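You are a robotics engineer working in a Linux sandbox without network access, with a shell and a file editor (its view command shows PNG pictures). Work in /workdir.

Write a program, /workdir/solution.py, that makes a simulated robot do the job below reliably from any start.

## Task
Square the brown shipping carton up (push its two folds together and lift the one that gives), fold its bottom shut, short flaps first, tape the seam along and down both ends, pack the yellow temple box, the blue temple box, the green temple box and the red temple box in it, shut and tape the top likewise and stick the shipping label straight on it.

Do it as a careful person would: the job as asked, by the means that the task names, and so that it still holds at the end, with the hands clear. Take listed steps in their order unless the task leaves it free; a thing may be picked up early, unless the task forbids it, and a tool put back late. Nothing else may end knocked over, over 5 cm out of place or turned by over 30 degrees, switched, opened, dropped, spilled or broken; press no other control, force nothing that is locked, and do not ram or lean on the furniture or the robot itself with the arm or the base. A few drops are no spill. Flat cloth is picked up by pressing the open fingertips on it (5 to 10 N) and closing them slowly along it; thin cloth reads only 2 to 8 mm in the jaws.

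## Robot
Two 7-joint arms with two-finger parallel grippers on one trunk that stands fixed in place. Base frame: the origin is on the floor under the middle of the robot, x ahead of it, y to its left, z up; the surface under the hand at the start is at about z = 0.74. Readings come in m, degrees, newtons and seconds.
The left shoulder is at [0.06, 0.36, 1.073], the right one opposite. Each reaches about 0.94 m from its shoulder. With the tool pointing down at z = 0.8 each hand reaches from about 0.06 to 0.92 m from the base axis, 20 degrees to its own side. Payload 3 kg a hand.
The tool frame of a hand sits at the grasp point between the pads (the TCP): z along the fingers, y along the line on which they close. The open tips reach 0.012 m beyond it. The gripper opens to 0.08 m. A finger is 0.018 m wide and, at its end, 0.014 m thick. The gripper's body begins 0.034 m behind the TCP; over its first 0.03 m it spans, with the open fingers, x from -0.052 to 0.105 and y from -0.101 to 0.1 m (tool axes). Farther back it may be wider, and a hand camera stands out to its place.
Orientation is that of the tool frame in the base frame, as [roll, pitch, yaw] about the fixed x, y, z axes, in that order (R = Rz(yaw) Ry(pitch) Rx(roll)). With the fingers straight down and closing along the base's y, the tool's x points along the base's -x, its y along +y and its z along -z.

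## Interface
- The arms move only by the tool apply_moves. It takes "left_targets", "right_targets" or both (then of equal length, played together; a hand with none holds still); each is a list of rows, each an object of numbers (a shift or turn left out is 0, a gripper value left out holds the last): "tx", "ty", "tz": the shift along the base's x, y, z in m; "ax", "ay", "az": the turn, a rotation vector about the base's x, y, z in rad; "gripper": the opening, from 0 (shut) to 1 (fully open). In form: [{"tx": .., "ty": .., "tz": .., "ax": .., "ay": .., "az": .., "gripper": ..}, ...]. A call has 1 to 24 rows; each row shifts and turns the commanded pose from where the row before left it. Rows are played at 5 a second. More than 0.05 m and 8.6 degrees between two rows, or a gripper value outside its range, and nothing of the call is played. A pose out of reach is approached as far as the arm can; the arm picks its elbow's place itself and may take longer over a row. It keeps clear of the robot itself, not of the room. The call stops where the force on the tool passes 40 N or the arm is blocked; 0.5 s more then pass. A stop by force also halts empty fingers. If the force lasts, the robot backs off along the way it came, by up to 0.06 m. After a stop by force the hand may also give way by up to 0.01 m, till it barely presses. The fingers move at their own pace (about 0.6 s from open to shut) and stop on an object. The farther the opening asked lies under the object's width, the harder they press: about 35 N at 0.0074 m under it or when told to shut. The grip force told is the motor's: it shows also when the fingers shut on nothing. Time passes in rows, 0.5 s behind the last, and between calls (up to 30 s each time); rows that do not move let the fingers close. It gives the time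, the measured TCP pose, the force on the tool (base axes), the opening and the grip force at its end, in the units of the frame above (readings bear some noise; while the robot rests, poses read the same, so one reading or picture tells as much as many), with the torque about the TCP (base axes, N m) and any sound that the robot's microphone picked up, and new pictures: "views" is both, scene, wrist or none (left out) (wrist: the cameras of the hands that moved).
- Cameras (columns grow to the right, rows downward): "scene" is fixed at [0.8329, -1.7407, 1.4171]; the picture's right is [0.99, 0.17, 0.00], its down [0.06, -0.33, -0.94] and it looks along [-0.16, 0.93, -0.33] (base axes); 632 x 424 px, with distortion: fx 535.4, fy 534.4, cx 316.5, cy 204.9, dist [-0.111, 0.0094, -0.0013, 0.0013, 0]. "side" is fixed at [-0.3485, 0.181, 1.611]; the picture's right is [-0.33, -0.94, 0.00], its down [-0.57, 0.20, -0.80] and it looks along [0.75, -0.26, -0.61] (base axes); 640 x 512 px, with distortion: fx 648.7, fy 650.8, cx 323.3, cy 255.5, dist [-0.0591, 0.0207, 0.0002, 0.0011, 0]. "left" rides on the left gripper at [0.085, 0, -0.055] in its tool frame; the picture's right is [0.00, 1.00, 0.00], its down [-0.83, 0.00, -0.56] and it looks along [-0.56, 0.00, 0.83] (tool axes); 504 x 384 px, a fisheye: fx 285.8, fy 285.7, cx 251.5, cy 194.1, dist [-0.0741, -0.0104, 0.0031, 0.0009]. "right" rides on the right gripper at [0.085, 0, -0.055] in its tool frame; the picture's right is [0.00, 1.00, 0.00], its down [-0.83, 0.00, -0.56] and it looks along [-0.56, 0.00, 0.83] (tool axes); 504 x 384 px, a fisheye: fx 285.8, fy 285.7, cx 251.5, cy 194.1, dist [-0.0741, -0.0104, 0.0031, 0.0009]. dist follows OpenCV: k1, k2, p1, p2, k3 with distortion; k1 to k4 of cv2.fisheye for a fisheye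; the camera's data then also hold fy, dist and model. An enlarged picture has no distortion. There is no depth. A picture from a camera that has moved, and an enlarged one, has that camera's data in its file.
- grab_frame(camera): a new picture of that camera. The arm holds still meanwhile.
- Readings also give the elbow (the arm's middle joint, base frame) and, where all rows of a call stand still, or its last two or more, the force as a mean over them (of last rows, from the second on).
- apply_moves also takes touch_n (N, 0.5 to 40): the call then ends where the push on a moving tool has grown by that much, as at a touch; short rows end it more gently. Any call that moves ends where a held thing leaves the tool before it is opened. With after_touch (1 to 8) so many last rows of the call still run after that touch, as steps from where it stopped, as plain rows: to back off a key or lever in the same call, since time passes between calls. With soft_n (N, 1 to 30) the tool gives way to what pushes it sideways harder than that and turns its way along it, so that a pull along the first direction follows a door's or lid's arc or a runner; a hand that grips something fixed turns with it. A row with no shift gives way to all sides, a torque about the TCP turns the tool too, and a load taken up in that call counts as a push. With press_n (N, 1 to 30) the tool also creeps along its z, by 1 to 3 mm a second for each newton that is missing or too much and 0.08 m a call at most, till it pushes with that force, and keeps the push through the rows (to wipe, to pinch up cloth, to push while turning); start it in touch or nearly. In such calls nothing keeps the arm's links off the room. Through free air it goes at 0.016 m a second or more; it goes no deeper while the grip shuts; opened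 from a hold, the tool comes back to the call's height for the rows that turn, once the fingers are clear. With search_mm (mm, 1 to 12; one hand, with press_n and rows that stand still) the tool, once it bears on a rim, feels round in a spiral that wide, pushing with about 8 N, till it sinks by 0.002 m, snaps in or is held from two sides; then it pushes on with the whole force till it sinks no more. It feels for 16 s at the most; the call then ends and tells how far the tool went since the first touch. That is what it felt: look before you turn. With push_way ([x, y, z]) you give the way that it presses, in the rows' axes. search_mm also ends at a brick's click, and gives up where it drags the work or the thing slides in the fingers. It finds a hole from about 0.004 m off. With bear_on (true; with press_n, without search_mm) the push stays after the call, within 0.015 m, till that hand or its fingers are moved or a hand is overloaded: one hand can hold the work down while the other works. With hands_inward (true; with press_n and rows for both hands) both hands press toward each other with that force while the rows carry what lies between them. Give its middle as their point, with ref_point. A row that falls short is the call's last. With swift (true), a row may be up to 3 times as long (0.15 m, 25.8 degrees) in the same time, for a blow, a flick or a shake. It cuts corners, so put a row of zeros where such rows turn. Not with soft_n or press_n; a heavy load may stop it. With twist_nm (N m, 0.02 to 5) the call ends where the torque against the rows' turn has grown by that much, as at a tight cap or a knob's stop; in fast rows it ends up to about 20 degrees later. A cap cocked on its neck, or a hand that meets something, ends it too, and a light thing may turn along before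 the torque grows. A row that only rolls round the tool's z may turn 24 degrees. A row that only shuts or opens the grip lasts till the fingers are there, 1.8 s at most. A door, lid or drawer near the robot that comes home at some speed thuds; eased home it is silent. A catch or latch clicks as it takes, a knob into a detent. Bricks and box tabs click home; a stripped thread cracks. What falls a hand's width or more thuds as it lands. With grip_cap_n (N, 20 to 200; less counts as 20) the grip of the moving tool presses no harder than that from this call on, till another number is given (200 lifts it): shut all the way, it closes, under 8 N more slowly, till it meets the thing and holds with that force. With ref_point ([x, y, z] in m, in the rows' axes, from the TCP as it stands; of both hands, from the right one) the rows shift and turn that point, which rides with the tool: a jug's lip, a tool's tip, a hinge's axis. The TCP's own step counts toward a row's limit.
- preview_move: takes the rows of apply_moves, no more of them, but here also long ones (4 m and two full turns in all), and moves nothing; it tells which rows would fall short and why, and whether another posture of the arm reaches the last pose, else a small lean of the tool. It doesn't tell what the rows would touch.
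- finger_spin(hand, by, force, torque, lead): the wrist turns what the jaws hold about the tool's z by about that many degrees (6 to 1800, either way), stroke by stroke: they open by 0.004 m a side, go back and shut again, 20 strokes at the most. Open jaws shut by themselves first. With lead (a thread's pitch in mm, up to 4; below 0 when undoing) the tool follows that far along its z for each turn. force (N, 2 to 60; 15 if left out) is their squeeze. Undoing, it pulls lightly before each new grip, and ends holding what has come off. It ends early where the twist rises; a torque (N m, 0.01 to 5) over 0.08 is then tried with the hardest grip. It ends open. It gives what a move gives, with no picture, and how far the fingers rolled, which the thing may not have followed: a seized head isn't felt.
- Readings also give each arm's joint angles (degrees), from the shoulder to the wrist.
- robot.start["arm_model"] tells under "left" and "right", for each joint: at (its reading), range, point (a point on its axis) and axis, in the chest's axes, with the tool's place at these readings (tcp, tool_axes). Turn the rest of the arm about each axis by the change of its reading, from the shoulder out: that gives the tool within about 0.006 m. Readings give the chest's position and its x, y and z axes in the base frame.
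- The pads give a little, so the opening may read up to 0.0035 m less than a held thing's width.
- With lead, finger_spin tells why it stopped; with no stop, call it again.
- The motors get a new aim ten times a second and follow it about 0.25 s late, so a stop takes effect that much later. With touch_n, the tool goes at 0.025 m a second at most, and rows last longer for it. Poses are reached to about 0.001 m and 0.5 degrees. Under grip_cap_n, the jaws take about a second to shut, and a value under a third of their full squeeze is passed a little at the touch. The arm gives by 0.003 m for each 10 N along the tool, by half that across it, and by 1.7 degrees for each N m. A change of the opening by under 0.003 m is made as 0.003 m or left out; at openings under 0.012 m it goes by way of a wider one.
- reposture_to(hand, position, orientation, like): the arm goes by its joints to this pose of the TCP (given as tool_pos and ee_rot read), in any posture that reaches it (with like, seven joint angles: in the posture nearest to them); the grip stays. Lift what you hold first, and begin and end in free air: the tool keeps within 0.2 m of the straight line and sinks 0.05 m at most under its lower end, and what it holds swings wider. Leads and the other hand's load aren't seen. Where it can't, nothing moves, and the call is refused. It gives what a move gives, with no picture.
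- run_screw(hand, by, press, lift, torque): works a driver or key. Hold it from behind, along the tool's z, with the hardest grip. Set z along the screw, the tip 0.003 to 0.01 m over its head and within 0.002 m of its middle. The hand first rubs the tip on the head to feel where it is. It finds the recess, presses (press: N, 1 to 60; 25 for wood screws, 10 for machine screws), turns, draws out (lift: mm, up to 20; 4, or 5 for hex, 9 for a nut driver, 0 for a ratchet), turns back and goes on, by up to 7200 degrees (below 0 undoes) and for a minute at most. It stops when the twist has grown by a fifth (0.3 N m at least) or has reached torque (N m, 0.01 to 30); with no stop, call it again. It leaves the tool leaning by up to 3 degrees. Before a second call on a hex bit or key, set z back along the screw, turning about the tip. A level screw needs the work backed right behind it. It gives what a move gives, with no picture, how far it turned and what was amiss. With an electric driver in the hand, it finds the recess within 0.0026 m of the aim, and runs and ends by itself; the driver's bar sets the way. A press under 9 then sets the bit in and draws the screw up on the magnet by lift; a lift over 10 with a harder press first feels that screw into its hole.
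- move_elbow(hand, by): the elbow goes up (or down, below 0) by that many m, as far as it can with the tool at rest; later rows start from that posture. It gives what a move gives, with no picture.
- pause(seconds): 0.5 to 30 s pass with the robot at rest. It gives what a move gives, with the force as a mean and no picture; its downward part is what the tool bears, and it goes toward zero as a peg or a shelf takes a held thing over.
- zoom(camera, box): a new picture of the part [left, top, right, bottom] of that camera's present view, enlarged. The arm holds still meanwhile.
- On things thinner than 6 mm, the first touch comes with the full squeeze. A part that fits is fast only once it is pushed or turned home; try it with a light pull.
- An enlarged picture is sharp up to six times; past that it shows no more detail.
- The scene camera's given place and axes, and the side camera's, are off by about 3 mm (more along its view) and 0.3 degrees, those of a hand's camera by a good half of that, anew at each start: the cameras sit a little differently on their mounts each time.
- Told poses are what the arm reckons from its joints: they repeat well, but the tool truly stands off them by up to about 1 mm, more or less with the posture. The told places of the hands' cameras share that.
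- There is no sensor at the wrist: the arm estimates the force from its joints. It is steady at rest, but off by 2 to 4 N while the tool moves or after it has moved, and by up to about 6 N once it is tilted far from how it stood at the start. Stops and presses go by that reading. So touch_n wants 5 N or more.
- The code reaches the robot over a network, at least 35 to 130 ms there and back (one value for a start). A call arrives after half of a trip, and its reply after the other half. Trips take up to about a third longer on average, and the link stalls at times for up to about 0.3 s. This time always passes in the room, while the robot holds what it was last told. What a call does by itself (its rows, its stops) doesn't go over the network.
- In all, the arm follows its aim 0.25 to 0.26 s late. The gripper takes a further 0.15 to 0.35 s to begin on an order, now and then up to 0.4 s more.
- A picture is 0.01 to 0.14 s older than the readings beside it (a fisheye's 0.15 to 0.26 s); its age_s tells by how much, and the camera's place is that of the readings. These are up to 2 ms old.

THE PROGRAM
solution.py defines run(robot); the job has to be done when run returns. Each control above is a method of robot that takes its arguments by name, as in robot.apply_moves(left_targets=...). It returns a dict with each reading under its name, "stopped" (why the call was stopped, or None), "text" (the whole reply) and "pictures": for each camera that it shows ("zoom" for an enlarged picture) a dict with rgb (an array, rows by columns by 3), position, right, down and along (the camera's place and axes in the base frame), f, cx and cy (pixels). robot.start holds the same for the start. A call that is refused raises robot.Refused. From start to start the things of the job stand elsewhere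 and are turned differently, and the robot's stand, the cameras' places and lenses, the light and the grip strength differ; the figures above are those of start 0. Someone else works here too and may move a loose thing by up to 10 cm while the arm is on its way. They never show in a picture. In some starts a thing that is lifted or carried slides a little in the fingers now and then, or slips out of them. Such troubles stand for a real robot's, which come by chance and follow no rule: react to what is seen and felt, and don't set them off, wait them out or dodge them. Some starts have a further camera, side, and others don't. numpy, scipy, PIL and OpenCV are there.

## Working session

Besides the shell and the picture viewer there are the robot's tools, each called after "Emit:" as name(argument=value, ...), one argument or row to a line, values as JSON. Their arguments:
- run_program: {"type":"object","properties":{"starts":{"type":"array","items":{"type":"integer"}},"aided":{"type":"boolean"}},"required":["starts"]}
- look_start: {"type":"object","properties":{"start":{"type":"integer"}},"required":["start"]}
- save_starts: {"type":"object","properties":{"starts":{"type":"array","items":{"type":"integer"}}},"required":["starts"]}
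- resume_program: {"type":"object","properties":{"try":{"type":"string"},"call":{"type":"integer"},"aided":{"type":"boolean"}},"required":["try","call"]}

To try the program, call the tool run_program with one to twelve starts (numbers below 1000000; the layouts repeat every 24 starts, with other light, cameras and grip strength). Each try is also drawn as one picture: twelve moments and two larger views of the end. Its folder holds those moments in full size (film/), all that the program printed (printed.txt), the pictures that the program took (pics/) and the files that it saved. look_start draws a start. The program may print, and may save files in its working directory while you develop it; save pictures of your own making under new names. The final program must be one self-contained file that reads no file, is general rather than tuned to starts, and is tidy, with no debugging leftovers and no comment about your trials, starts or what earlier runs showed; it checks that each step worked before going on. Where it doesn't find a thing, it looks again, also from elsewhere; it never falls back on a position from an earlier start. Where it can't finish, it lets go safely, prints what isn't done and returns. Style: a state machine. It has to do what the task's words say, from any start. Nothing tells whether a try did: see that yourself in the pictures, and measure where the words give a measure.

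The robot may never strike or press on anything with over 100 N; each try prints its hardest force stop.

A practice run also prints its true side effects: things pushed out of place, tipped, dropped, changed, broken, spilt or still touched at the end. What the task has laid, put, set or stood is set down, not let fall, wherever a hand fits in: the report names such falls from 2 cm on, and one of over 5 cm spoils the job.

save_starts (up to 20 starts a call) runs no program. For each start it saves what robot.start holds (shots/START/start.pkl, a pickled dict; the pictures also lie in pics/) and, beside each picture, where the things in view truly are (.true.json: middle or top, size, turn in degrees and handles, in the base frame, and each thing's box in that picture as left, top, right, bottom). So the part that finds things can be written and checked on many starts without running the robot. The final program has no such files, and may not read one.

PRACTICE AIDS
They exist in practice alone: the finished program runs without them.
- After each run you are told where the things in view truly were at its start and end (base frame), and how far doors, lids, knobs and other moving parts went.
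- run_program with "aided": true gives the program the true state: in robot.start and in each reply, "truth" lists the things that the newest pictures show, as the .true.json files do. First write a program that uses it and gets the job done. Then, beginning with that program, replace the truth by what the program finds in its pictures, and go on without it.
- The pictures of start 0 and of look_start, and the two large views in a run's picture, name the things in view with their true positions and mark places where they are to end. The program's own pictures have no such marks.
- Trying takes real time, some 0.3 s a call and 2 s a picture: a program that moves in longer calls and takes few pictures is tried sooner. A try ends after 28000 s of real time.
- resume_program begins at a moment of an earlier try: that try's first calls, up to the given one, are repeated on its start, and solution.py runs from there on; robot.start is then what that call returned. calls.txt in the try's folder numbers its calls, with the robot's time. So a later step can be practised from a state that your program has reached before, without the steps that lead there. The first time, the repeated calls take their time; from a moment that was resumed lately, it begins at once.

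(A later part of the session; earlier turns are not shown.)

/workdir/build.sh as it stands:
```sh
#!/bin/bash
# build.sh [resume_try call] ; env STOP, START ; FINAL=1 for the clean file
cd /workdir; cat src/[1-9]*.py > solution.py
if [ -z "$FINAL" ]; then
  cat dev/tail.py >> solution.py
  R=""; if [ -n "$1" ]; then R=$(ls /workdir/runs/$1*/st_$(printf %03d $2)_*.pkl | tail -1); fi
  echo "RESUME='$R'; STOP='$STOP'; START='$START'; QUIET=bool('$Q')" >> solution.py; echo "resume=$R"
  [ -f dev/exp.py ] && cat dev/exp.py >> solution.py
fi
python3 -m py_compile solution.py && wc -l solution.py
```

```bash
cd /workdir; cat src/70_pack.py
```

```text
    # ---- turning over

    def clamping(self, axis, turn, tilt, gap):
        """Both hands at the carton's end walls, on an axis through them. The left one's open
        fingers turn the carton, which spins on a corner of the right one's fingertips."""
        edge = HEEL if tilt > 0 else TOE
        return (axis.at(0, 0, 0, rot(X, turn)).at(-END - gap, 0, edge[0], aim(180, tilt - 90), edge),
                axis.at(END + gap, 0, 0, rot(X, 35) @ aim(180, 48) @ rot(X, 6), TOE + Y * FINGER))

    def approach_ends(self, left, right, posture):
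        """Bring both hands into their postures for clamping, high over the carton's ends."""
        arms, along = self.arms, self.carton.pose.R[:, 0]
        arms.fly(left=arms.target["left"], jaws={"left": STROKE, "right": 0},
                 right=Pose(right.p + Z * 0.08 + along * 0.05, aim(bearing(along) + 150, 10)))
        arms.reposture("right", right, (-45, 40, 35, 98, 35, 72, -162))
        arms.reposture("left", left, posture)

    def clamp(self, axis, turn, tilt):
        """Close in on the end walls from above. It gives the gap at which the hands hold firmly."""
        arms = self.arms
        left, right = self.clamping(axis, turn, tilt, 0.012)
        arms.move(left=left, right=right, step=0.025, rest=1)
        free = arms.force("right") - arms.force("left")
        for gap in np.arange(-0.001, -0.008, -0.001):
            left, right = self.clamping(axis, turn, tilt, gap)
            arms.move(left=left, right=right, step=0.004)
            if (arms.force("right") - arms.force("left") - free) @ axis.R[:, 0] > 17:
                return gap
        raise Trouble("the carton is not between the hands")

    def carry(self, gap, *stations):
        """Lead the clamped carton through stations: its axis, its turn and the left hand's tilt."""
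        path = []
        for (a, *before), (b, *after) in zip(stations, stations[1:]):
            angles = np.subtract(after, before)
            count = int(max(np.linalg.norm(b.p - a.p) / 0.014, (np.degrees(np.linalg.norm(turn_between(a, b))) + np.hypot(*angles)) / 5)) + 1
            path += [self.clamping(between(a, b, i / count), *(before + angles * i / count), gap) for i in range(1, count + 1)]
        left, right = map(list, zip(*path))
        self.arms.move(left=left, right=right)

    def unclamp(self, axis, gap):
        """Set the upright carton down and draw the hands back."""
        path = [self.clamping(axis.moved(Z * z), 180, -44, g) for z, g in ((-0.001, gap), (-0.001, 0.004), (0.01, 0.02))]
        left, right = map(list, zip(*path))
        self.arms.move(left=left, right=right, step=0.004)
        left, right = self.clamping(axis.moved(Z * 0.17), 180, -44, 0.045)
        self.arms.fly(left=left, right=right)

    def packing_pose(self):
        """A place for the carton with room for both hands beside it, and for one at each box."""
        start, others = self.table.local(self.work_poses()[0].p)[0], self.obstacles()
        middles, skins = [block.pose.p for block in self.boxes.values()], (hand_skin(STROKE), hand_skin(0))

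        def room(pose):
            hands = self.clamping(pose.at(0, 0, AXIS), 180, -44, 0.015)
            return min(0.01, clearance(middles, Carton(pose, True).boards()) - 0.112, slack("left", hands[0]) - 0.015,
                       *[clearance(hand(skin), others) for hand, skin in zip(hands, skins)])

        return max((self.table.at(start + shift, 0.13, 0, rot(Z, yaw))
                    for shift in np.arange(0.06, 0.17, 0.015) for yaw in (-40, -45, -34, -50)), key=room)

    def turn_over(self):
        """Lift the carton between both hands, roll it over and set it on its taped bottom."""
        self.park("right")
        arms, carton, goal = self.arms, self.see_carton(flaps=SHUT), self.packing_pose()
        first, last = carton.pose.at(0, 0, carton.top - AXIS), goal.at(0, 0, AXIS)
        aloft = self.work_poses()[0].at(0.02, -0.005, 0.22, rot(Z, -25) @ rot(Y, 10))
        left, right = self.clamping(first.moved(Z * 0.12), 0, 45, 0.03)
        arms.fly(left=Pose(left.p + Z * 0.08 - first.R[:, 0] * 0.05, aim(first.yaw + 60, 10)))
        self.approach_ends(left, right, (45, 18, 0, 118, 88, 8, 85))
        gap = self.clamp(first, 0, 45)
        rolling = [(aloft, turn, np.interp(turn, (0, 60, 120, 180), (45, 14, 6, -22))) for turn in range(0, 181, 20)]
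        self.carry(gap, (first, 0, 45), (first.moved(Z * 0.05), 0, 45), *rolling,
                   (last.moved(Z * 0.06), 180, -44), (last.moved(Z * 0.01), 180, -44))
        self.unclamp(last, gap)
        self.carton = Carton(goal, True, 180 - carton.shear, (1.3,) * 4)
        self.see_carton(flaps=UNBENT)
        self.park("left", "right")
        return "check_packing"

    # ---- packing

    def swing_to(self, goal, **options):
        """Lead the right hand, fingers down, to a goal; it turns the way that its wrist allows."""
        start = self.arms.target["right"]
        middle = (start.p + goal.p) / 2
        yaw = bearing(middle - SHOULDER["right"]) + 45 + (wrist_spin(start) + wrist_spin(goal)) / 2
        detour = np.degrees(np.linalg.norm(turn_between(start, goal))) > 90
        self.arms.fly(right=[Pose(middle, aim(yaw))] * int(detour) + [goal], turn=8, rest=1, **options)

    def next_colour(self):
        return next(colour for colour in PACKING_ORDER if colour in self.boxes)

    def see_boxes(self, reach):
        """Measure the boxes on the table that the open right hand sees. It gives their colours."""
        shot = self.arms.shot("right", BODY_ROW)
        shot.hiding += corners_of(hand_blocks(self.arms.pose("right"), STROKE - 0.006)[4:])
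        shot.hiding.append(self.label((CORNERS - 0.5) * (LABEL + 0.008)))
        found = {colour: find_box(shot, colour, block.pose, reach) for colour, block in self.boxes.items()}
        found = {colour: block for colour, block in found.items()
                 if block and np.linalg.norm(block.pose.p - self.boxes[colour].pose.p) < (reach * 1.5 if colour == self.next_colour() else 0.13)}
        self.boxes.update(found)
        return list(found)

    def look_for_box(self, colour):
        """Look where the box was, and then over the table."""
        middle = self.carton.pose.p
        places = [(self.boxes[colour].pose.p, 0.33)] + [(middle + self.table.R @ vec(x, y, 0), 0.42) for x, y in
                                                        ((-0.25, 0.05), (-0.1, 0.17), (0.15, 0), (-0.1, -0.05))]
        for place, distance in places:
            view = looking_at(place, distance, aim(bearing(place - SHOULDER["right"]), -5))
            self.swing_to(within_reach("right", view), jaws={"right": STROKE})
            self.boxes[colour] = box_block(on_table(*place[:2], 0))
            if colour in self.see_boxes(0.26):
                return
        raise Trouble(f"the {colour} box can't be seen")

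    def room_for(self, colour, grip):
        """How freely the hand stands at a grip on a box."""
        others = self.obstacles(but=colour) + self.carton.boards()
        skin = hand_skin(2 * self.boxes[colour].high[1] + 0.012)
        if slack("right", grip.moved(Z * 0.1)) < 0.01 or abs(wrist_spin(grip)) > 150:
            return -1.0
        return min(clearance(grip.moved(Z * z)(skin), others) for z in (0, 0.04))

    def best_grip(self, colour):
        """The grip for packing a box; failing that, the freest one. Also whether it is the former."""
        block = self.boxes[colour]

        def worth(grip):
            return min(self.room_for(colour, grip), 0.012) - 1e-5 * abs(wrist_spin(grip))

        grip = max((box_grip(block, end) for end in (0, 180)), key=worth)
        if worth(grip) > 0.002:
            return grip, True
        return max((box_grip(block, end, offset, pitch) for offset in (0, -0.015, 0.015, -0.03, 0.03, -0.04, 0.04)
                    for pitch in (0, -20, 20) for end in (0, 180)), key=worth), False

    def pick_box(self):
        """Find the next box, look again from right above it, grip it and lift it."""
        arms, colour = self.arms, self.next_colour()
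        self.look_for_box(colour)
        for _ in range(3):
            planned = self.boxes[colour].pose
            self.swing_to(self.best_grip(colour)[0].moved(Z * 0.1))
            require(colour in self.see_boxes(0.18), f"the {colour} box has gone")
            grip, final = self.best_grip(colour)
            if np.linalg.norm(self.boxes[colour].pose.p - planned.p) < 0.012 and (grip.R * arms.target["right"].R).sum() > 2.7:
                break
        else:
            raise Trouble(f"the {colour} box keeps moving")
        block = self.boxes[colour]
        arms.move(right=grip.moved(Z * 0.03), jaws={"right": 2 * block.high[1] + 0.012}, step=0.025, rest=1)
        require(not arms.move(right=grip, step=0.005, touch_n=9), f"a finger meets something at the {colour} box")
        arms.grip(right=0)
        arms.move(right=grip.moved(Z * 0.05), step=0.015)
        require(abs(arms.opening("right") - 2 * block.high[1]) < 0.006, f"the {colour} box is not in the jaws")
        self.held = Block(grip.inverse() @ block.pose, block.low, block.high)
        return "place_box" if final else "shift_box"

    def shift_box(self):
        """Set the held box down at a free place nearby, to grip it anew."""
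        arms, colour = self.arms, self.next_colour()
        old, others = self.boxes[colour].pose, self.obstacles(but=colour) + self.carton.boards()
        places = [self.table.at(x, y, 0, rot(Z, 90 + wrap(old.yaw - self.table.yaw - 90 + 90, 360) // 180 * 180))
                  for x in self.table.local(self.carton.pose.p)[0] - np.arange(0.24, 0.4, 0.03) for y in np.arange(0.09, 0.25, 0.03)]

        def worth(place):
            block = Block(place, self.held.low, self.held.high)
            room = min(0.015, clearance(block.skin(), others), self.room_for(colour, place @ self.held.pose.inverse()),
                       max(self.room_for(colour, box_grip(block, end)) for end in (0, 180)))
            return room - 0.02 * np.linalg.norm(place.p - old.p)

        place = max(places, key=worth)
        down = place @ self.held.pose.inverse()
        rise = max(0.12 + down.p[2] - arms.target["right"].p[2], 0)
        arms.move(right=arms.target["right"].moved(Z * rise), step=0.03)
        self.swing_to(down.moved(Z * (arms.target["right"].p[2] - down.p[2])), step=0.03)
        arms.move(right=down.moved(Z * 0.015), step=0.025)
        arms.move(right=down, step=0.005, touch_n=7)
        arms.grip(right=2 * self.held.high[1] + 0.012)
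        arms.fly(right=down.moved(Z * 0.12))
        self.boxes[colour], self.held = Block(place, self.held.low, self.held.high), None
        return "check_packing"

    def over_carton(self):
        """The right hand's pose for looking straight down into the open carton."""
        rim = self.carton.pose(0, 0, self.carton.crease + FLAP)
        views = [looking_at(rim, 0.24, aim(self.carton.pose.yaw + 90, pitch)) for pitch in (-20, -16, -12, -8)]
        return next((view for view in views if slack("right", view) > 0.025), views[-1])

    def look_inside(self):
        """For each box in the carton, from where to where it lies along the seam."""
        self.swing_to(self.over_carton())
        shot = self.arms.shot("right")
        plan = Plan(shot, self.see_carton([shot], flaps=UNBENT).pose(0, 0, 0.041), 0.16)
        place, spans = self.carton.pose.local(plan.points), {}
        inside = (np.abs(place[..., 0]) < LONG / 2 + 0.01) & (np.abs(place[..., 1]) < SHORT / 2 + 0.01)
        for colour in PACKING_ORDER:
            parts = [blob for blob in plan.blobs((plan.evidence(colour) > 0.3) & inside) if blob.sum() > 25]
            if parts and hull_of(parts).sum() * plan.CELL ** 2 > 0.002:
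                spans[colour] = np.percentile(place[np.any(parts, axis=0)][:, 0], (1, 99))
        return spans

    def see_held_box(self, shot, colour):
        """Measure how the box sits in the jaws: it may slide and tilt between the pads."""
        hand, held = self.arms.pose("right"), self.held

        def seat(q):
            return Block(hand.at(*q[:3], rot(Y, q[3])) @ held.pose, held.low, held.high)

        view = View(shot, hand(0.03, 0, 0), 0.065, rim=0.001)
        evidence = view.filled(view.evidence(colour), [seat((x, y, 0, 0)).corners() for x in (-0.006, 0.006) for y in (-0.002, 0.002)])
        found, score = fit([(view, evidence)], lambda q: [seat(q).corners()], np.zeros(4), (0.006, 0.001, 0.003, 4), rounds=16)
        require(score > 0.35, f"the {colour} box sits badly in the jaws")
        self.held = Block(hand.inverse() @ seat(found * (1, 0, 1, 1)).pose, held.low, held.high)
        return seat(found)

    def inside(self, x, z, y=0.021):
        """The right hand's fingertips in the carton. Off its middle, the hand leans to fit in."""
        lean = np.sign(x) * np.interp(abs(x), (0, 0.02, 0.025), (0, 6, 10))
        return self.carton.pose.at(x, y, z, rot(Y, -lean) @ aim(90, PACKING_PITCH), TIP)

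    def enter(self):
        """Go in between the flaps: the hand's back goes first and makes room for its camera."""
        way = [self.inside(0, self.carton.crease + FLAP + z, y) for y, z in
               ((0.016, 0.04), (0.016, -0.055), (0.026, -0.062), (0.026, -0.078), (0.021, -0.09))]
        self.arms.move(right=way[0], step=0.03)
        require(not self.arms.move(right=way[1:], step=0.005, touch_n=9), "the hand does not pass between the flaps")

    def leave(self):
        self.arms.move(right=[self.inside(0, 0.08), self.inside(0, 0.225)], step=0.025)

    def place_box(self):
        """Lower the box into the carton and lean it on the rim of a short bottom flap."""
        arms, colour, x, view = self.arms, self.next_colour(), self.slot, self.over_carton()
        arms.move(right=between(arms.target["right"], Pose(view.p, arms.target["right"].R), 0.15).moved(Z * 0.17), step=0.03)
        self.swing_to(view, step=0.03)
        shot = arms.shot("right", BODY_ROW)
        block = self.see_held_box(shot, colour)
        if not -0.063 < (self.held.corners() @ rot(Y, -PACKING_PITCH).T)[:, 0].min() < -0.046:
            return "shift_box"
        shot.hiding.append(Block(block.pose, block.low - 0.002, block.high + 0.002).corners())
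        shot.last_row = FINGER_ROW
        self.see_carton([shot], flaps=UNBENT)
        floor = 2 * BOARD + TABLE_Z - self.inside(0, 0)(self.held.corners())[:, 2].min()
        self.enter()
        arms.move(right=[self.inside(x, 0.07), self.inside(x, floor)], step=0.005, touch_n=8)
        if arms.pose("right")(TIP)[2] - TABLE_Z > floor + 0.018 and self.roomy:
            self.leave()
            return "shift_box"
        arms.grip(right=2 * self.held.high[1] + 0.008)
        self.held = None
        arms.move(right=self.inside(0.92 * x, max(0.058, arms.pose("right")(TIP)[2] - TABLE_Z + 0.03)), step=0.015)
        if len(self.boxes) > 1:
            self.push_apart(-0.02 * np.sign(x), len(PACKING_ORDER) - len(self.boxes) + 1)
        self.leave()
        return "check_packing"

    def push_apart(self, x, count):
        """Come down between the boxes and push them toward the end walls: with the shut fingers,
        and farther by opening them, as far as so many boxes leave room."""
        arms, end = self.arms, 0.02 * np.sign(self.slot)
        arms.move(right=self.inside(x, 0.058), jaws={"right": 0}, step=0.015, rest=1)
        if arms.move(right=self.inside(x, 0.021), step=0.005, touch_n=8):
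            return
        arms.move(right=[self.inside(end, 0.021)] + [self.inside(-0.6 * end, 0.021)] * (count > 2), step=0.008)
        arms.grip(right=0.064 if count > 2 else STROKE)
        arms.move(right=self.inside(-0.6 * end if count > 2 else -end, 0.021), step=0.008)
        arms.move(right=self.inside(0, 0.025), jaws={"right": 0.02}, step=0.004)

    def check_packing(self):
        """Note which boxes lie in the carton, and see that there is room for the next one."""
        for tries_left in (2, 1, 0):
            spans = self.look_inside()
            self.boxes = {colour: block for colour, block in self.boxes.items() if colour not in spans}
            if not self.boxes:
                self.done("pack the boxes")
                return "bring_back"
            edges = [-LONG / 2, *np.ravel(sorted(spans.values(), key=min)), LONG / 2]
            low, high = max(zip(edges[::2], edges[1::2]), key=lambda gap: min(gap[1], 0.07) - max(gap[0], -0.07))
            middle = (low + high) / 2
            offset = np.clip(max(-low, high) - 0.045, 0.018, 0.025) if len(self.boxes) > 1 else min(abs(middle), 0.025)
            self.slot = offset if middle > 0 else -offset
            self.roomy = min(self.slot - low, high - self.slot) > BOX[1] / 2 + FINGER + 0.004
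            if self.roomy or not tries_left:
                return "pick_box"
            self.enter()
            self.push_apart(np.clip(middle, -0.02, 0.02), len(spans))
            self.leave()

    def recover_packing(self):
        """Draw the hand up; a box that it still holds is set down and taken anew."""
        arms, hand = self.arms, self.arms.pose("right")
        arms.settle("right")
        holds = self.held and abs(arms.opening("right") - 2 * self.held.high[1]) < 0.006
        tip = self.carton.pose.local(hand(TIP))
        if np.all(np.abs(tip) < (LONG / 2, SHORT / 2, 0.2)):
            self.leave()
        else:
            arms.fly(right=within_reach("right", hand.moved(Z * max(0.24 - tip[2], 0))), step=0.025)
        if holds:
            return "shift_box"
        self.held = None
        return "check_packing"

    def bring_back(self):
        """Slide the packed carton between both hands to where they can fold and tape it."""
        arms, carton = self.arms, self.see_carton(flaps=UNBENT)
        first, last = carton.pose.at(0, 0, AXIS), self.work_pose().at(0, 0, AXIS)
        left, right = self.clamping(first.moved(Z * 0.17), 180, -44, 0.045)
        self.approach_ends(left, right, (45, 35, -10, 100, 70, 35, -100))
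        gap = self.clamp(first, 180, -44)
        self.carry(gap, (first, 180, -44), (last, 180, -44))
        self.unclamp(last, gap)
        self.carton = Carton(last.moved(-Z * AXIS), True, carton.shear, carton.flaps)
        self.see_carton(flaps=UNBENT)
        return "fold_short_flaps"
```

```bash
cd /workdir; cat src/80_label.py src/90_run.py dev/tail.py
```

```text
    # ---- labelling

    def see_label(self):
        """Find the label on its feeder, from further places if need be."""
        for yaw, distance in ((45, 0.26), (20, 0.33), (70, 0.38)):
            self.swing_to(within_reach("right", looking_at(self.label.p, distance, aim(yaw))), jaws={"right": 0.052})
            found = find_label(self.arms.shot("right"), self.label.p, 0.2, FEEDER_TOP, self.label.yaw)
            if found:
                self.label = found
                return found
        raise Trouble("the label is not on its feeder")

    def label_on_feeder(self):
        """The left hand looks whether the label is still there."""
        self.arms.fly(left=looking_at(self.label.p, 0.33, aim(-45)), rest=1)
        found = find_label(self.arms.shot("left"), self.label.p, 0.2, FEEDER_TOP, self.label.yaw)
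        self.arms.fly(left=PARKED["left"])
        return found is not None

    def take_label(self):
        """Pinch the label's free end and peel it off the feeder."""
        arms = self.arms
        self.park("right")
        self.see_carton(flaps=SHUT)
        self.park("left")
        label = self.see_label()
        arms.fly(right=Pose(label(-0.16, 0, 0.19), aim(label.yaw + 45)))
        arms.reposture("right", pinching(label, -0.09, 0.15), (-25, 50, 55, 120, -110, 20, -25))
        arms.fly(right=pinching(label, -0.025, 0.04), step=0.025)
        arms.move(right=pinching(label, 0.005, 0.006), step=0.012)
        require(not arms.move(right=pinching(label, 0.03, 0.006), step=0.005, touch_n=10), "a finger meets the feeder")
        arms.move(right=pinching(label, 0.033, 0.021), step=0.004)
        arms.grip(right=0.03)
        arms.move(right=pinching(label, 0.0235, 0.017), step=0.004)
        arms.grip(right=0)
        self.label_held = True
        arms.move(right=[pinching(label, x, z) for x, z in ((0.024, 0.03), (0.034, 0.06), (0.034, 0.115))], step=0.008)
        arms.fly(right=pinching(label, -0.07, 0.18), step=0.025)
        return "lay_label"

    def label_place(self, y=SHORT / 4):
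        """A pose on the carton's top for the label, with its free end to the right."""
        return self.carton.pose.at(0.016, y, self.carton.top, rot(Z, 180))

    def lay_label(self):
        """Look how the label hangs, let its far end touch the far flap and roll the rest down."""
        arms, middle, goal = self.arms, self.label_place(0), self.label_place()
        hover = pinching(middle, 0.055, 0.095)
        arms.reposture("right", hover.moved(Z * 0.07), (-58, 70, 75, 95, -30, 70, -186))
        arms.fly(right=hover, left=looking_at(middle(0.03, 0, 0.03), 0.33, aim(self.carton.pose.yaw, 15)), rest=1)

        def hanging(q):
            return middle.at(q[0], q[1], 0.095, rot(Z, q[2]) @ rot(Y, q[3]), (0.016 - LABEL[0] / 2, 0, 0))

        found, score = fit(label_sights(arms.shot("left"), self.carton), lambda q: [hanging(q)((CORNERS - 0.5) * LABEL)],
                           (-0.002, 0, 0, 55), (0.004, 0.005, 4, 2), pull=vec(30, 0, 0, 30))
        require(score > 0.5, "the label is not in the jaws")
        aimed = goal @ middle.at(found[0], found[1], 0, rot(Z, found[2])).inverse() @ middle
        way = ((0.055, 0.095), (0.055, 0.079), (0.037, 0.06), (0.025, 0.04), (0.021, 0.026), (0.021, 0.018))
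        arms.move(right=[pinching(aimed, x, z) for x, z in way], step=0.005, rest=1)
        arms.move(right=pinching(aimed, 0.023, 0.022), jaws={"right": 0.012}, rest=3)
        self.label_held = False
        arms.move(right=pinching(aimed, -0.02, 0.022), step=0.005)
        arms.fly(right=pinching(aimed, -0.05, 0.16), left=PARKED["left"])
        return "press_label"

    def see_stuck_label(self):
        """Measure the label that lies on the carton's top."""
        goal = self.label_place()
        self.swing_to(looking_at(goal.p, 0.3, aim(goal.yaw, -15)), jaws={"right": 0})
        shot = self.arms.shot("right")
        self.see_carton([shot], flaps=SHUT)
        found, score = fit(label_sights(shot, self.carton), lambda q: [goal.at(*q[:2], 0, rot(Z, q[2]))((CORNERS - 0.5) * LABEL)],
                           np.zeros(3), (0.02, 0.015, 8))
        require(score > 0.5, "the label does not lie on the carton")
        return goal.at(*found[:2], 0, rot(Z, found[2]))

    def press_label(self):
        """Dab the label down all over, and see that it is straight."""
        arms = self.arms
        self.park("right")
        label, places = self.see_stuck_label(), np.linspace(0.048, -0.048, 6)

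        def dabbing(x, z):
            return label.at(x, 0, z, aim(0), TIP)

        arms.fly(right=dabbing(places[0], 0.012))
        require(arms.move(right=dabbing(places[0], -0.008), step=0.002, touch_n=7), "the carton's top is not felt")
        depth = label.local(arms.pose("right")(TIP))[2] - 0.0025
        for opening in (0, 0.026, 0.048):
            arms.move(right=dabbing(places[0], 0.007), jaws={"right": opening}, step=0.005, rest=3)
            arms.move(right=[dabbing(x, z) for x in places for z in (0.007, depth, depth, 0.007)], step=0.007)
            places = places[::-1]
        arms.fly(right=dabbing(places[0], 0.1))
        skew = wrap(self.see_stuck_label().yaw - self.carton.pose.yaw, 180)
        self.park("right")
        if abs(skew) < 5:
            self.done("stick the label on straight")

    # ---- mishaps

    def withdraw(self):
        """Set down the carton if it hangs by a flap, let go of it and bring both hands to rest."""
        arms = self.arms
        arms.settle(*SHOULDER)
        holding = [hand for hand in SHOULDER if arms.holds_board(hand)]
        if holding:
            arms.move(**{hand: arms.target[hand].moved(-Z * 0.05) for hand in holding}, step=0.005, touch_n=6)
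            arms.grip(**dict.fromkeys(holding, 0.034))
        arms.fly(**{hand: [within_reach(hand, pose.moved(Z * 0.01 - pose.R[:, 2] * 0.015), 0),
                           within_reach(hand, pose.moved(Z * max(TABLE_Z + 0.34 - pose.p[2], 0.01) - pose.R[:, 2] * 0.03))]
                    for hand, pose in arms.target.items()}, step=0.02)
        self.park("left", "right")

    def recover_erecting(self):
        """See whether the carton lies flat, lies open or stands, and go on from there."""
        self.withdraw()
        last = self.carton or Carton(self.flat.at(SHORT / 2 * cos(self.shear), 0, 0), False, max(self.shear, 30))
        shots = self.take_viewpoints(last.pose(0, 0, 0.08))
        sights = carton_sights(shots, last.pose(0, 0, 0.08), 0.34)
        lying, lying_score = fit(sights, lambda q: corners_of(lying_carton(on_table(*q[:3]), abs(q[3]))),
                                 (*last.pose(-0.07, 0, 0)[:2], last.pose.yaw, min(self.shear, 30)), (0.05, 0.05, 12, 15), rounds=34)
        standing, score = fit(sights, lambda q: corners_of(Carton(on_table(*q[:3]), False, q[3]).boards()),
                              (*last.pose.p[:2], last.pose.yaw, last.shear), (0.05, 0.05, 12, 20), rounds=34)
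        require(max(lying_score, score) > 0.3, "the carton can't be made out")
        if score > lying_score:
            self.carton = Carton(on_table(*standing[:3]), False, standing[3])
            self.see_carton(shear=4, flaps=(8, 8, 8, 8))
            return "square"
        self.carton, self.flat, self.shear = None, on_table(*lying[:3]), abs(lying[3])
        self.see_lying(shots)
        return "stand_up" if self.shear > 17 else "open_tube"

    def recover_folding(self):
        """Measure the carton and its flaps anew."""
        self.withdraw()
        self.carton.flaps[[NEAR, FAR]] /= 2.5
        self.see_carton(spread=0.03, flaps=(20, 15, 20, 15))
        return "fold_short_flaps"

    def recover_carrying(self):
        """Set the carton down if it is still between the hands, and see which way up it stands."""
        arms = self.arms
        arms.settle(*SHOULDER)
        left, right = arms.target["left"], arms.target["right"]
        along = unit((right.p - left.p) * (1, 1, 0))
        if np.linalg.norm(right.p - left.p) < LONG + 0.05:
            drop = Z * max(min(left.p[2], right.p[2]) - TABLE_Z - AXIS, 0)
            arms.move(left=left.moved(-drop), right=right.moved(-drop), step=0.005, touch_n=6)
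            arms.fly(left=arms.target["left"].moved(-along * 0.02), right=arms.target["right"].moved(along * 0.02), step=0.01)
        self.withdraw()
        middle, packed = on_table(*(left.p + right.p)[:2] / 2, bearing(along)), not self.boxes
        for upright, state in ((True, "bring_back" if packed else "check_packing"), (False, "turn_over")):
            for pose in (self.carton.pose, middle):
                self.carton = Carton(pose, upright, 90, [0 if upright else 90] * 4)
                with contextlib.suppress(Trouble):
                    self.see_carton(spread=0.03, flaps=UNBENT)
                    self.park("left", "right")
                    return state
        raise Trouble("the carton has fallen over")

    def recover_labelling(self):
        """Go on from where the label is: on its feeder, in the jaws or on the carton."""
        self.withdraw()
        if self.label_on_feeder():
            return "take_label"
        return "lay_label" if self.label_held else "press_label"

    def give_up(self):
        """Set down what the right hand holds and bring both hands clear."""
        with contextlib.suppress(Trouble):
            state = "recover_taping" if self.holds_gun() else "recover_packing"
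            while self.holds_gun() or self.held:
                state = getattr(self, state)()
        with contextlib.suppress(Trouble):
            self.withdraw()


# ---------------------------------------------------------------- the state machine

RECOVERY = {state: recovery for recovery, states in {
    "recover_erecting": ("open_tube", "stand_up", "square"),
    "recover_folding": ("fold_short_flaps", "fold_long_flaps"),
    "recover_taping": ("find_gun_home", "take_gun", "bring_gun", "tape_right_end", "tape_seam", "tape_left_end",
                       "return_gun", "lay_gun_down", "look_again_for_gun"),
    "recover_carrying": ("turn_over", "bring_back"),
    "recover_packing": ("check_packing", "pick_box", "shift_box", "place_box"),
    "recover_labelling": ("tidy_gun", "take_label", "lay_label", "press_label"),
}.items() for state in (recovery, *states)}
MOST_MISHAPS, MOST_VISITS = 8, 24      # for each kind of recovery, and for each state


def run(robot):
    job, state, visits = Job(robot), "survey", collections.Counter()
    while state:
        visits[state] += 1
        if visits[state] > (MOST_MISHAPS if RECOVERY.get(state) == state else MOST_VISITS):
            state = "give_up"
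        try:
            state = getattr(job, state)()
        except Trouble as trouble:
            print(f"{state}: {trouble}")
            state = RECOVERY.get(state, "give_up")
    print("Not done: " + "; ".join(job.to_do) if job.to_do else "The carton is packed, taped and labelled.")


# ======== DEV ========
import pickle, os, glob, time, traceback, sys
np.set_printoptions(precision=3, suppress=True, linewidth=200)
_fit = fit; LOG = [0]
def fit(sights, model, *a, **k):
    r = _fit(sights, model, *a, **k); ims = []
    for v, w in sights:
        im = np.dstack([w * 100 + 128] * 3).astype(np.uint8); im[~v.shown] = (90, 60, 60)
        cs, _ = cv2.findContours(v.outline(model(r[0])), cv2.RETR_LIST, cv2.CHAIN_APPROX_NONE); cv2.drawContours(im, cs, -1, (0, 0, 255), 1)
        cv2.putText(im, f'{r[1]:.2f}', (5, 25), 0, 0.8, (0, 255, 255), 2); ims.append(im)
    LOG.append(r[1]); cv2.imwrite(f'fit_{D.n:03d}_{len(LOG):03d}.jpg', np.hstack(ims)); return r
class D: heard = ''; n = 0; truth = {}; job = None
class Proxy:
    def __init__(s, r): s._r = r; s.start = r.start; s.Refused = r.Refused
    def __getattr__(s, k):
        def f(**a):
            r = getattr(s._r, k)(**a); D.n += 1; D.heard += ' ' + (r.get('heard') or '')
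            for t in r.get('truth') or []: D.truth[t['name'].replace('brown shipping ', '')] = dict(t, n=D.n)
            D.log.write(f"{D.n} {k} t={r.get('t')} " + ' '.join(f"{h[0]}{mm(r[h + '_tool_pos'])} F{mm(r[h + '_ft_force'], 1)} w{r[h + '_width'] * 1000:.1f} q{mm(r[h + '_joint angles'], 1)}" for h in SHOULDER if h + '_width' in r and (h + '_targets' in a or a.get('hand') == h)) + f" {r.get('heard') or ''} {r.get('stopped') or ''} {' '.join(l for l in r.get('text', '').splitlines() if 'out of reach' in l)} | {joints()} {cart() if D.job and D.job.carton else ''}\n"); D.log.flush()
            return r
        return f
def mm(x, k=1000): return '[' + ' '.join(f'{a * k:.0f}' for a in x) + ']'
def joints():
    o = ''
    for n, t in sorted(D.truth.items()):
        if 'now' in t and abs(t['now']) > 1.5 and 'back wall' not in n and 'right wall' not in n and t['n'] >= D.n - 2:
            w = n.split()[1:]; o += {'back': 'K'}.get(w[0], w[0][0].upper()) + w[1][0] + f"{t['now']:.0f} "
    return o
def rep(tag='', hands=('left', 'right'), pic=None, jt=True):
    j = D.job; a = j.arms
    if pic: a.call('grab_frame', camera=pic)
    K = j.carton.pose if j.carton else j.flat or Pose()
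    print(' ', D.n, tag, joints() if jt else '', ' '.join(f"{h[0]}{mm(K.local(a.pose(h).p))} F{mm(a.force(h) @ K.R, 1)} w{a.opening(h) * 1000:.0f} e{np.linalg.norm(a.pose(h).p - a.target[h].p) * 1000:.0f}" for h in hands), flush=True)
_see = Job.see_carton
def see(s, *a, **k):
    old = s.carton
    try: return _see(s, *a, **k)
    finally:
        c = s.carton; o = f"  {D.n} see d{mm(old.pose.local(c.pose.p)[:2])} y{c.pose.yaw:.1f} sh{c.shear:.0f} fl{mm(c.flaps, 1)} s{LOG[-1]:.2f}"
        t = D.truth.get('carton')
        if t and t['n'] >= D.n - 2:
            b = vec(cos(c.shear), sin(c.shear), 0) * SHORT / 2 + Y * BOARD / 2; p = c.pose.local(t['centre'])
            o += f" err{mm((p - b * np.sign(p[1]))[:2])} {wrap(t['yaw'] - c.pose.yaw, 180):.1f} " + joints()
        print(o, flush=True)
Job.see_carton = see
_seel = Job.see_lying
def seel(s, *a, **k):
    old = s.flat
    try: return _seel(s, *a, **k)
    finally:
        t = D.truth.get('carton'); print(f"  {D.n} lying d{mm(old.local(s.flat.p)[:2])} sh{s.shear:.0f} s{LOG[-1]:.2f}", f"err{mm(s.flat.local(t['centre'])[:2])} {t['yaw'] - s.flat.yaw:.1f} " + joints() if t else '', flush=True)
Job.see_lying = seel
def dev_job(robot):
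    D.log = open('log.txt', 'w'); robot = Proxy(robot); state = 'survey'
    if RESUME:
        D.n, state, d, ad = pickle.load(open(RESUME, 'rb'))
        def thaw(x):
            if isinstance(x, tuple) and len(x) == 3 and isinstance(x[0], str) and x[0] == 'obj':
                o = object.__new__(globals()[x[1]]); o.__dict__.update(thaw(x[2])); return o
            return {k: thaw(v) for k, v in x.items()} if isinstance(x, dict) else [thaw(v) for v in x] if isinstance(x, list) else x
        robot.start = dict(robot.start, pictures={h: {'rgb': np.ones((384, 504, 3))} for h in SHOULDER})
        job = Job(robot); job.__dict__.update(thaw(d)); now = job.arms.now; job.arms.__dict__.update(thaw(ad)); job.arms.now.update(now)
    else: job = Job(robot)
    for h in SHOULDER:
        if np.linalg.norm(job.arms.pose(h).p - job.arms.target[h].p) > 0.02: job.arms.settle(h)
    D.job = job; return job, START or state
def save(job, state):
    def freeze(x):
        if isinstance(x, (Pose, Block, Carton)): return ('obj', type(x).__name__, freeze(x.__dict__))
        return {k: freeze(v) for k, v in x.items() if k not in ('pictures', 'truth')} if isinstance(x, dict) else [freeze(v) for v in x] if isinstance(x, list) else x
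    pickle.dump((D.n, state, freeze({k: v for k, v in job.__dict__.items() if k != 'arms'}), freeze({k: v for k, v in job.arms.__dict__.items() if k != 'robot'})), open(f'st_{D.n:03d}_{state}.pkl', 'wb'))
QUIET = False; _print = print
def print(*a, **k):
    line = ' '.join(map(str, a)); open('out.txt', 'a').write(line + '\n')
    if not QUIET or 'TROUBLE' in line or ' end ' in line: _print(line[:260] if QUIET else line, flush=True)
def run(robot):
    job, state = dev_job(robot); t0 = time.time(); first = True; visits = collections.Counter()
    while state and hasattr(job, state) and (first or state != STOP):
        visits[state] += 1
        if visits[state] > (4 if RECOVERY.get(state) == state else 14): state = 'give_up'
        save(job, state); print(D.n, state, f"t={job.arms.now['t']:.0f} real={time.time() - t0:.0f}", flush=True); first = False
        try: state = getattr(job, state)()
        except Trouble as e:
            print(D.n, 'TROUBLE', state, str(e)[:130], [f'{f.name}:{f.lineno}' for f in traceback.extract_tb(sys.exc_info()[2])[1:3]]); rep()
            state = RECOVERY.get(state, 'give_up')
    save(job, state); print(D.n, 'end', state, f"real={time.time() - t0:.0f}", job.to_do, {k: v for k, v in visits.items() if k in ('shift_box', 'take_gun', 'pick_box')})
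def zoom_at(cam, P, half=60):
    sys.path.insert(0,'/workdir/dev'); import lib0
    a=D.job.arms; pic=a.call('grab_frame',camera=cam)['pictures'][cam] if cam not in D.__dict__ else getattr(D,cam); setattr(D,cam,pic) if cam in('scene','side') else None
    u,v=lib0.project(pic,P)[0]; H,W=pic['rgb'].shape[:2]; hv=half*H/W
    u=np.clip(u,half,W-half); v=np.clip(v,hv,H-hv); a.call('zoom',camera=cam,box=[int(u-half),int(v-hv),int(u+half),int(v+hv)])
_sg = Job.see_gun
def sg(s):
    g = _sg(s); t = D.truth.get('red tape gun'); h = s.gun_home
    print(f"  {D.n} gun y{g.yaw:.0f} moved{mm(g(GUN_MIDDLE) - h(GUN_MIDDLE))} slack{slack('right', g @ GUN_GRIP) * 1000:.0f} s{LOG[-1]:.2f}", f"err{mm(g.local(t['handles'][0]))} {t['yaw'] - g.yaw:.0f}" if t and t['n'] >= D.n - 1 else '', flush=True); return g
Job.see_gun = sg
_sh = Job.see_gun_in_hand
def sh(s):
    try: _sh(s)
    finally:
        g = s.arms.pose('right') @ s.grip.inverse(); t = D.truth.get('red tape gun')
        print(f"  {D.n} inhand d{mm(s.grip.p - GUN_GRIP.p)} piv{np.degrees(turn_between(GUN_GRIP, s.grip)[1]):.1f} s{LOG[-1]:.2f} w{s.arms.opening('right') * 1000:.1f} grip{s.arms.now['right_gripper_force']:.0f}", f"err h{mm(g.local(t['handles'][0]))} c{mm(g.local(t['centre']) - GUN_MIDDLE)}" if t and t['n'] >= D.n - 1 else '', flush=True)
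Job.see_gun_in_hand = sh
def cart():
    c = D.job.carton; t = D.truth.get('carton')
    if not t or t['n'] < D.n - 2: return ''
    b = Y * (SHORT + BOARD) / 2; p = c.pose.local(t['centre'])
    return f"cart{mm((p - b * np.sign(p[1]))[:2])} {wrap(t['yaw'] - c.pose.yaw, 180):.1f}"
_lt = Job.lay_tape
def lt(s, *st):
    n = D.n; D.heard = ''
    try: return _lt(s, *st)
    finally:
        a = s.arms; K = s.carton.pose; r = s.grip.local(ROLLER)
        print(f"  {n}-{D.n} lay {st[0][0]*1000:.0f}..{st[-1][0]*1000:.0f} depth{s.depth*1000:.1f} w{a.opening('right')*1000:.1f} q{mm(a.joints('right'), 1)} {cart()} {''.join(w[0] for w in D.heard.split())}", flush=True)
Job.lay_tape = lt
_sb = Job.see_boxes
def sb(s, reach):
    old = dict(getattr(D, 'boxes', {})); r = _sb(s, reach); o = ''; D.boxes = {**old, **{c: s.boxes[c].pose.p for c in r}}
    o += ''.join(f' MOVED {c}{mm(s.boxes[c].pose.p - old[c])}' for c in r if c in old and np.linalg.norm(s.boxes[c].pose.p - old[c]) > 0.015)
    for c in r:
        t = D.truth.get(c + ' temple box'); b = s.boxes[c]
        o += f" {c[0]}{'N' * int(b.high[2] > 0.04)}" + (f"{mm(b.pose.local(t['centre'])[:2])}{wrap(t['yaw'] - b.pose.yaw, 180):.0f}" if t and t['n'] >= D.n - 1 else '')
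    print(f"  {D.n} boxes{o}", flush=True); return r
Job.see_boxes = sb
_hb = Job.see_held_box
def hb(s, shot, c):
    try: return _hb(s, shot, c)
    finally:
        t = D.truth.get(c + ' temple box'); h = s.held
        print(f"  {D.n} held c{mm(h.pose(0, 0, h.high[2] / 2))} tilt{np.degrees(np.arcsin(h.pose.R[0, 2])):.0f} s{LOG[-1]:.2f} w{s.arms.opening('right') * 1000:.0f}", f"true{mm(s.arms.pose('right').local(t['centre']))}" if t and t['n'] >= D.n - 1 else '', flush=True)
Job.see_held_box = hb
_li = Job.look_inside
def li(s):
    r = _li(s); K = s.carton.pose
    print(f"  {D.n} inside", ' '.join(c[0] + mm(v) for c, v in r.items()), '| true', ' '.join(f"{c[0]}{mm(K.local(t['centre']))}{wrap(t['yaw'] - K.yaw - 90, 180):.0f}" for c in r for t in [D.truth.get(c + ' temple box')] if t and t['n'] >= D.n - 1), flush=True); return r
Job.look_inside = li
_ssl = Job.see_stuck_label
def ssl(s):
    r = _ssl(s); t = D.truth.get('shipping label'); K = s.carton.pose
    print(f"  {D.n} stuck {mm(K.local(r.p)[:2])} {wrap(r.yaw - K.yaw, 180):.1f} s{LOG[-1]:.2f}", f"true{mm(K.local(t['centre']))} {wrap(t['yaw'] - D.truth['carton']['yaw'], 90):.0f} tilt{t['tilt']}" if t else ''); return r
Job.see_stuck_label = ssl
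```

```bash
cd /workdir; ls dev/exp.py 2>/dev/null; Q=1 ./build.sh; nproc; df -h /workdir | tail -1; du -sh runs
```

```text
resume=
1934 solution.py
2
/dev/vda        252G  2.4G   79G   3% /
772M	runs
```

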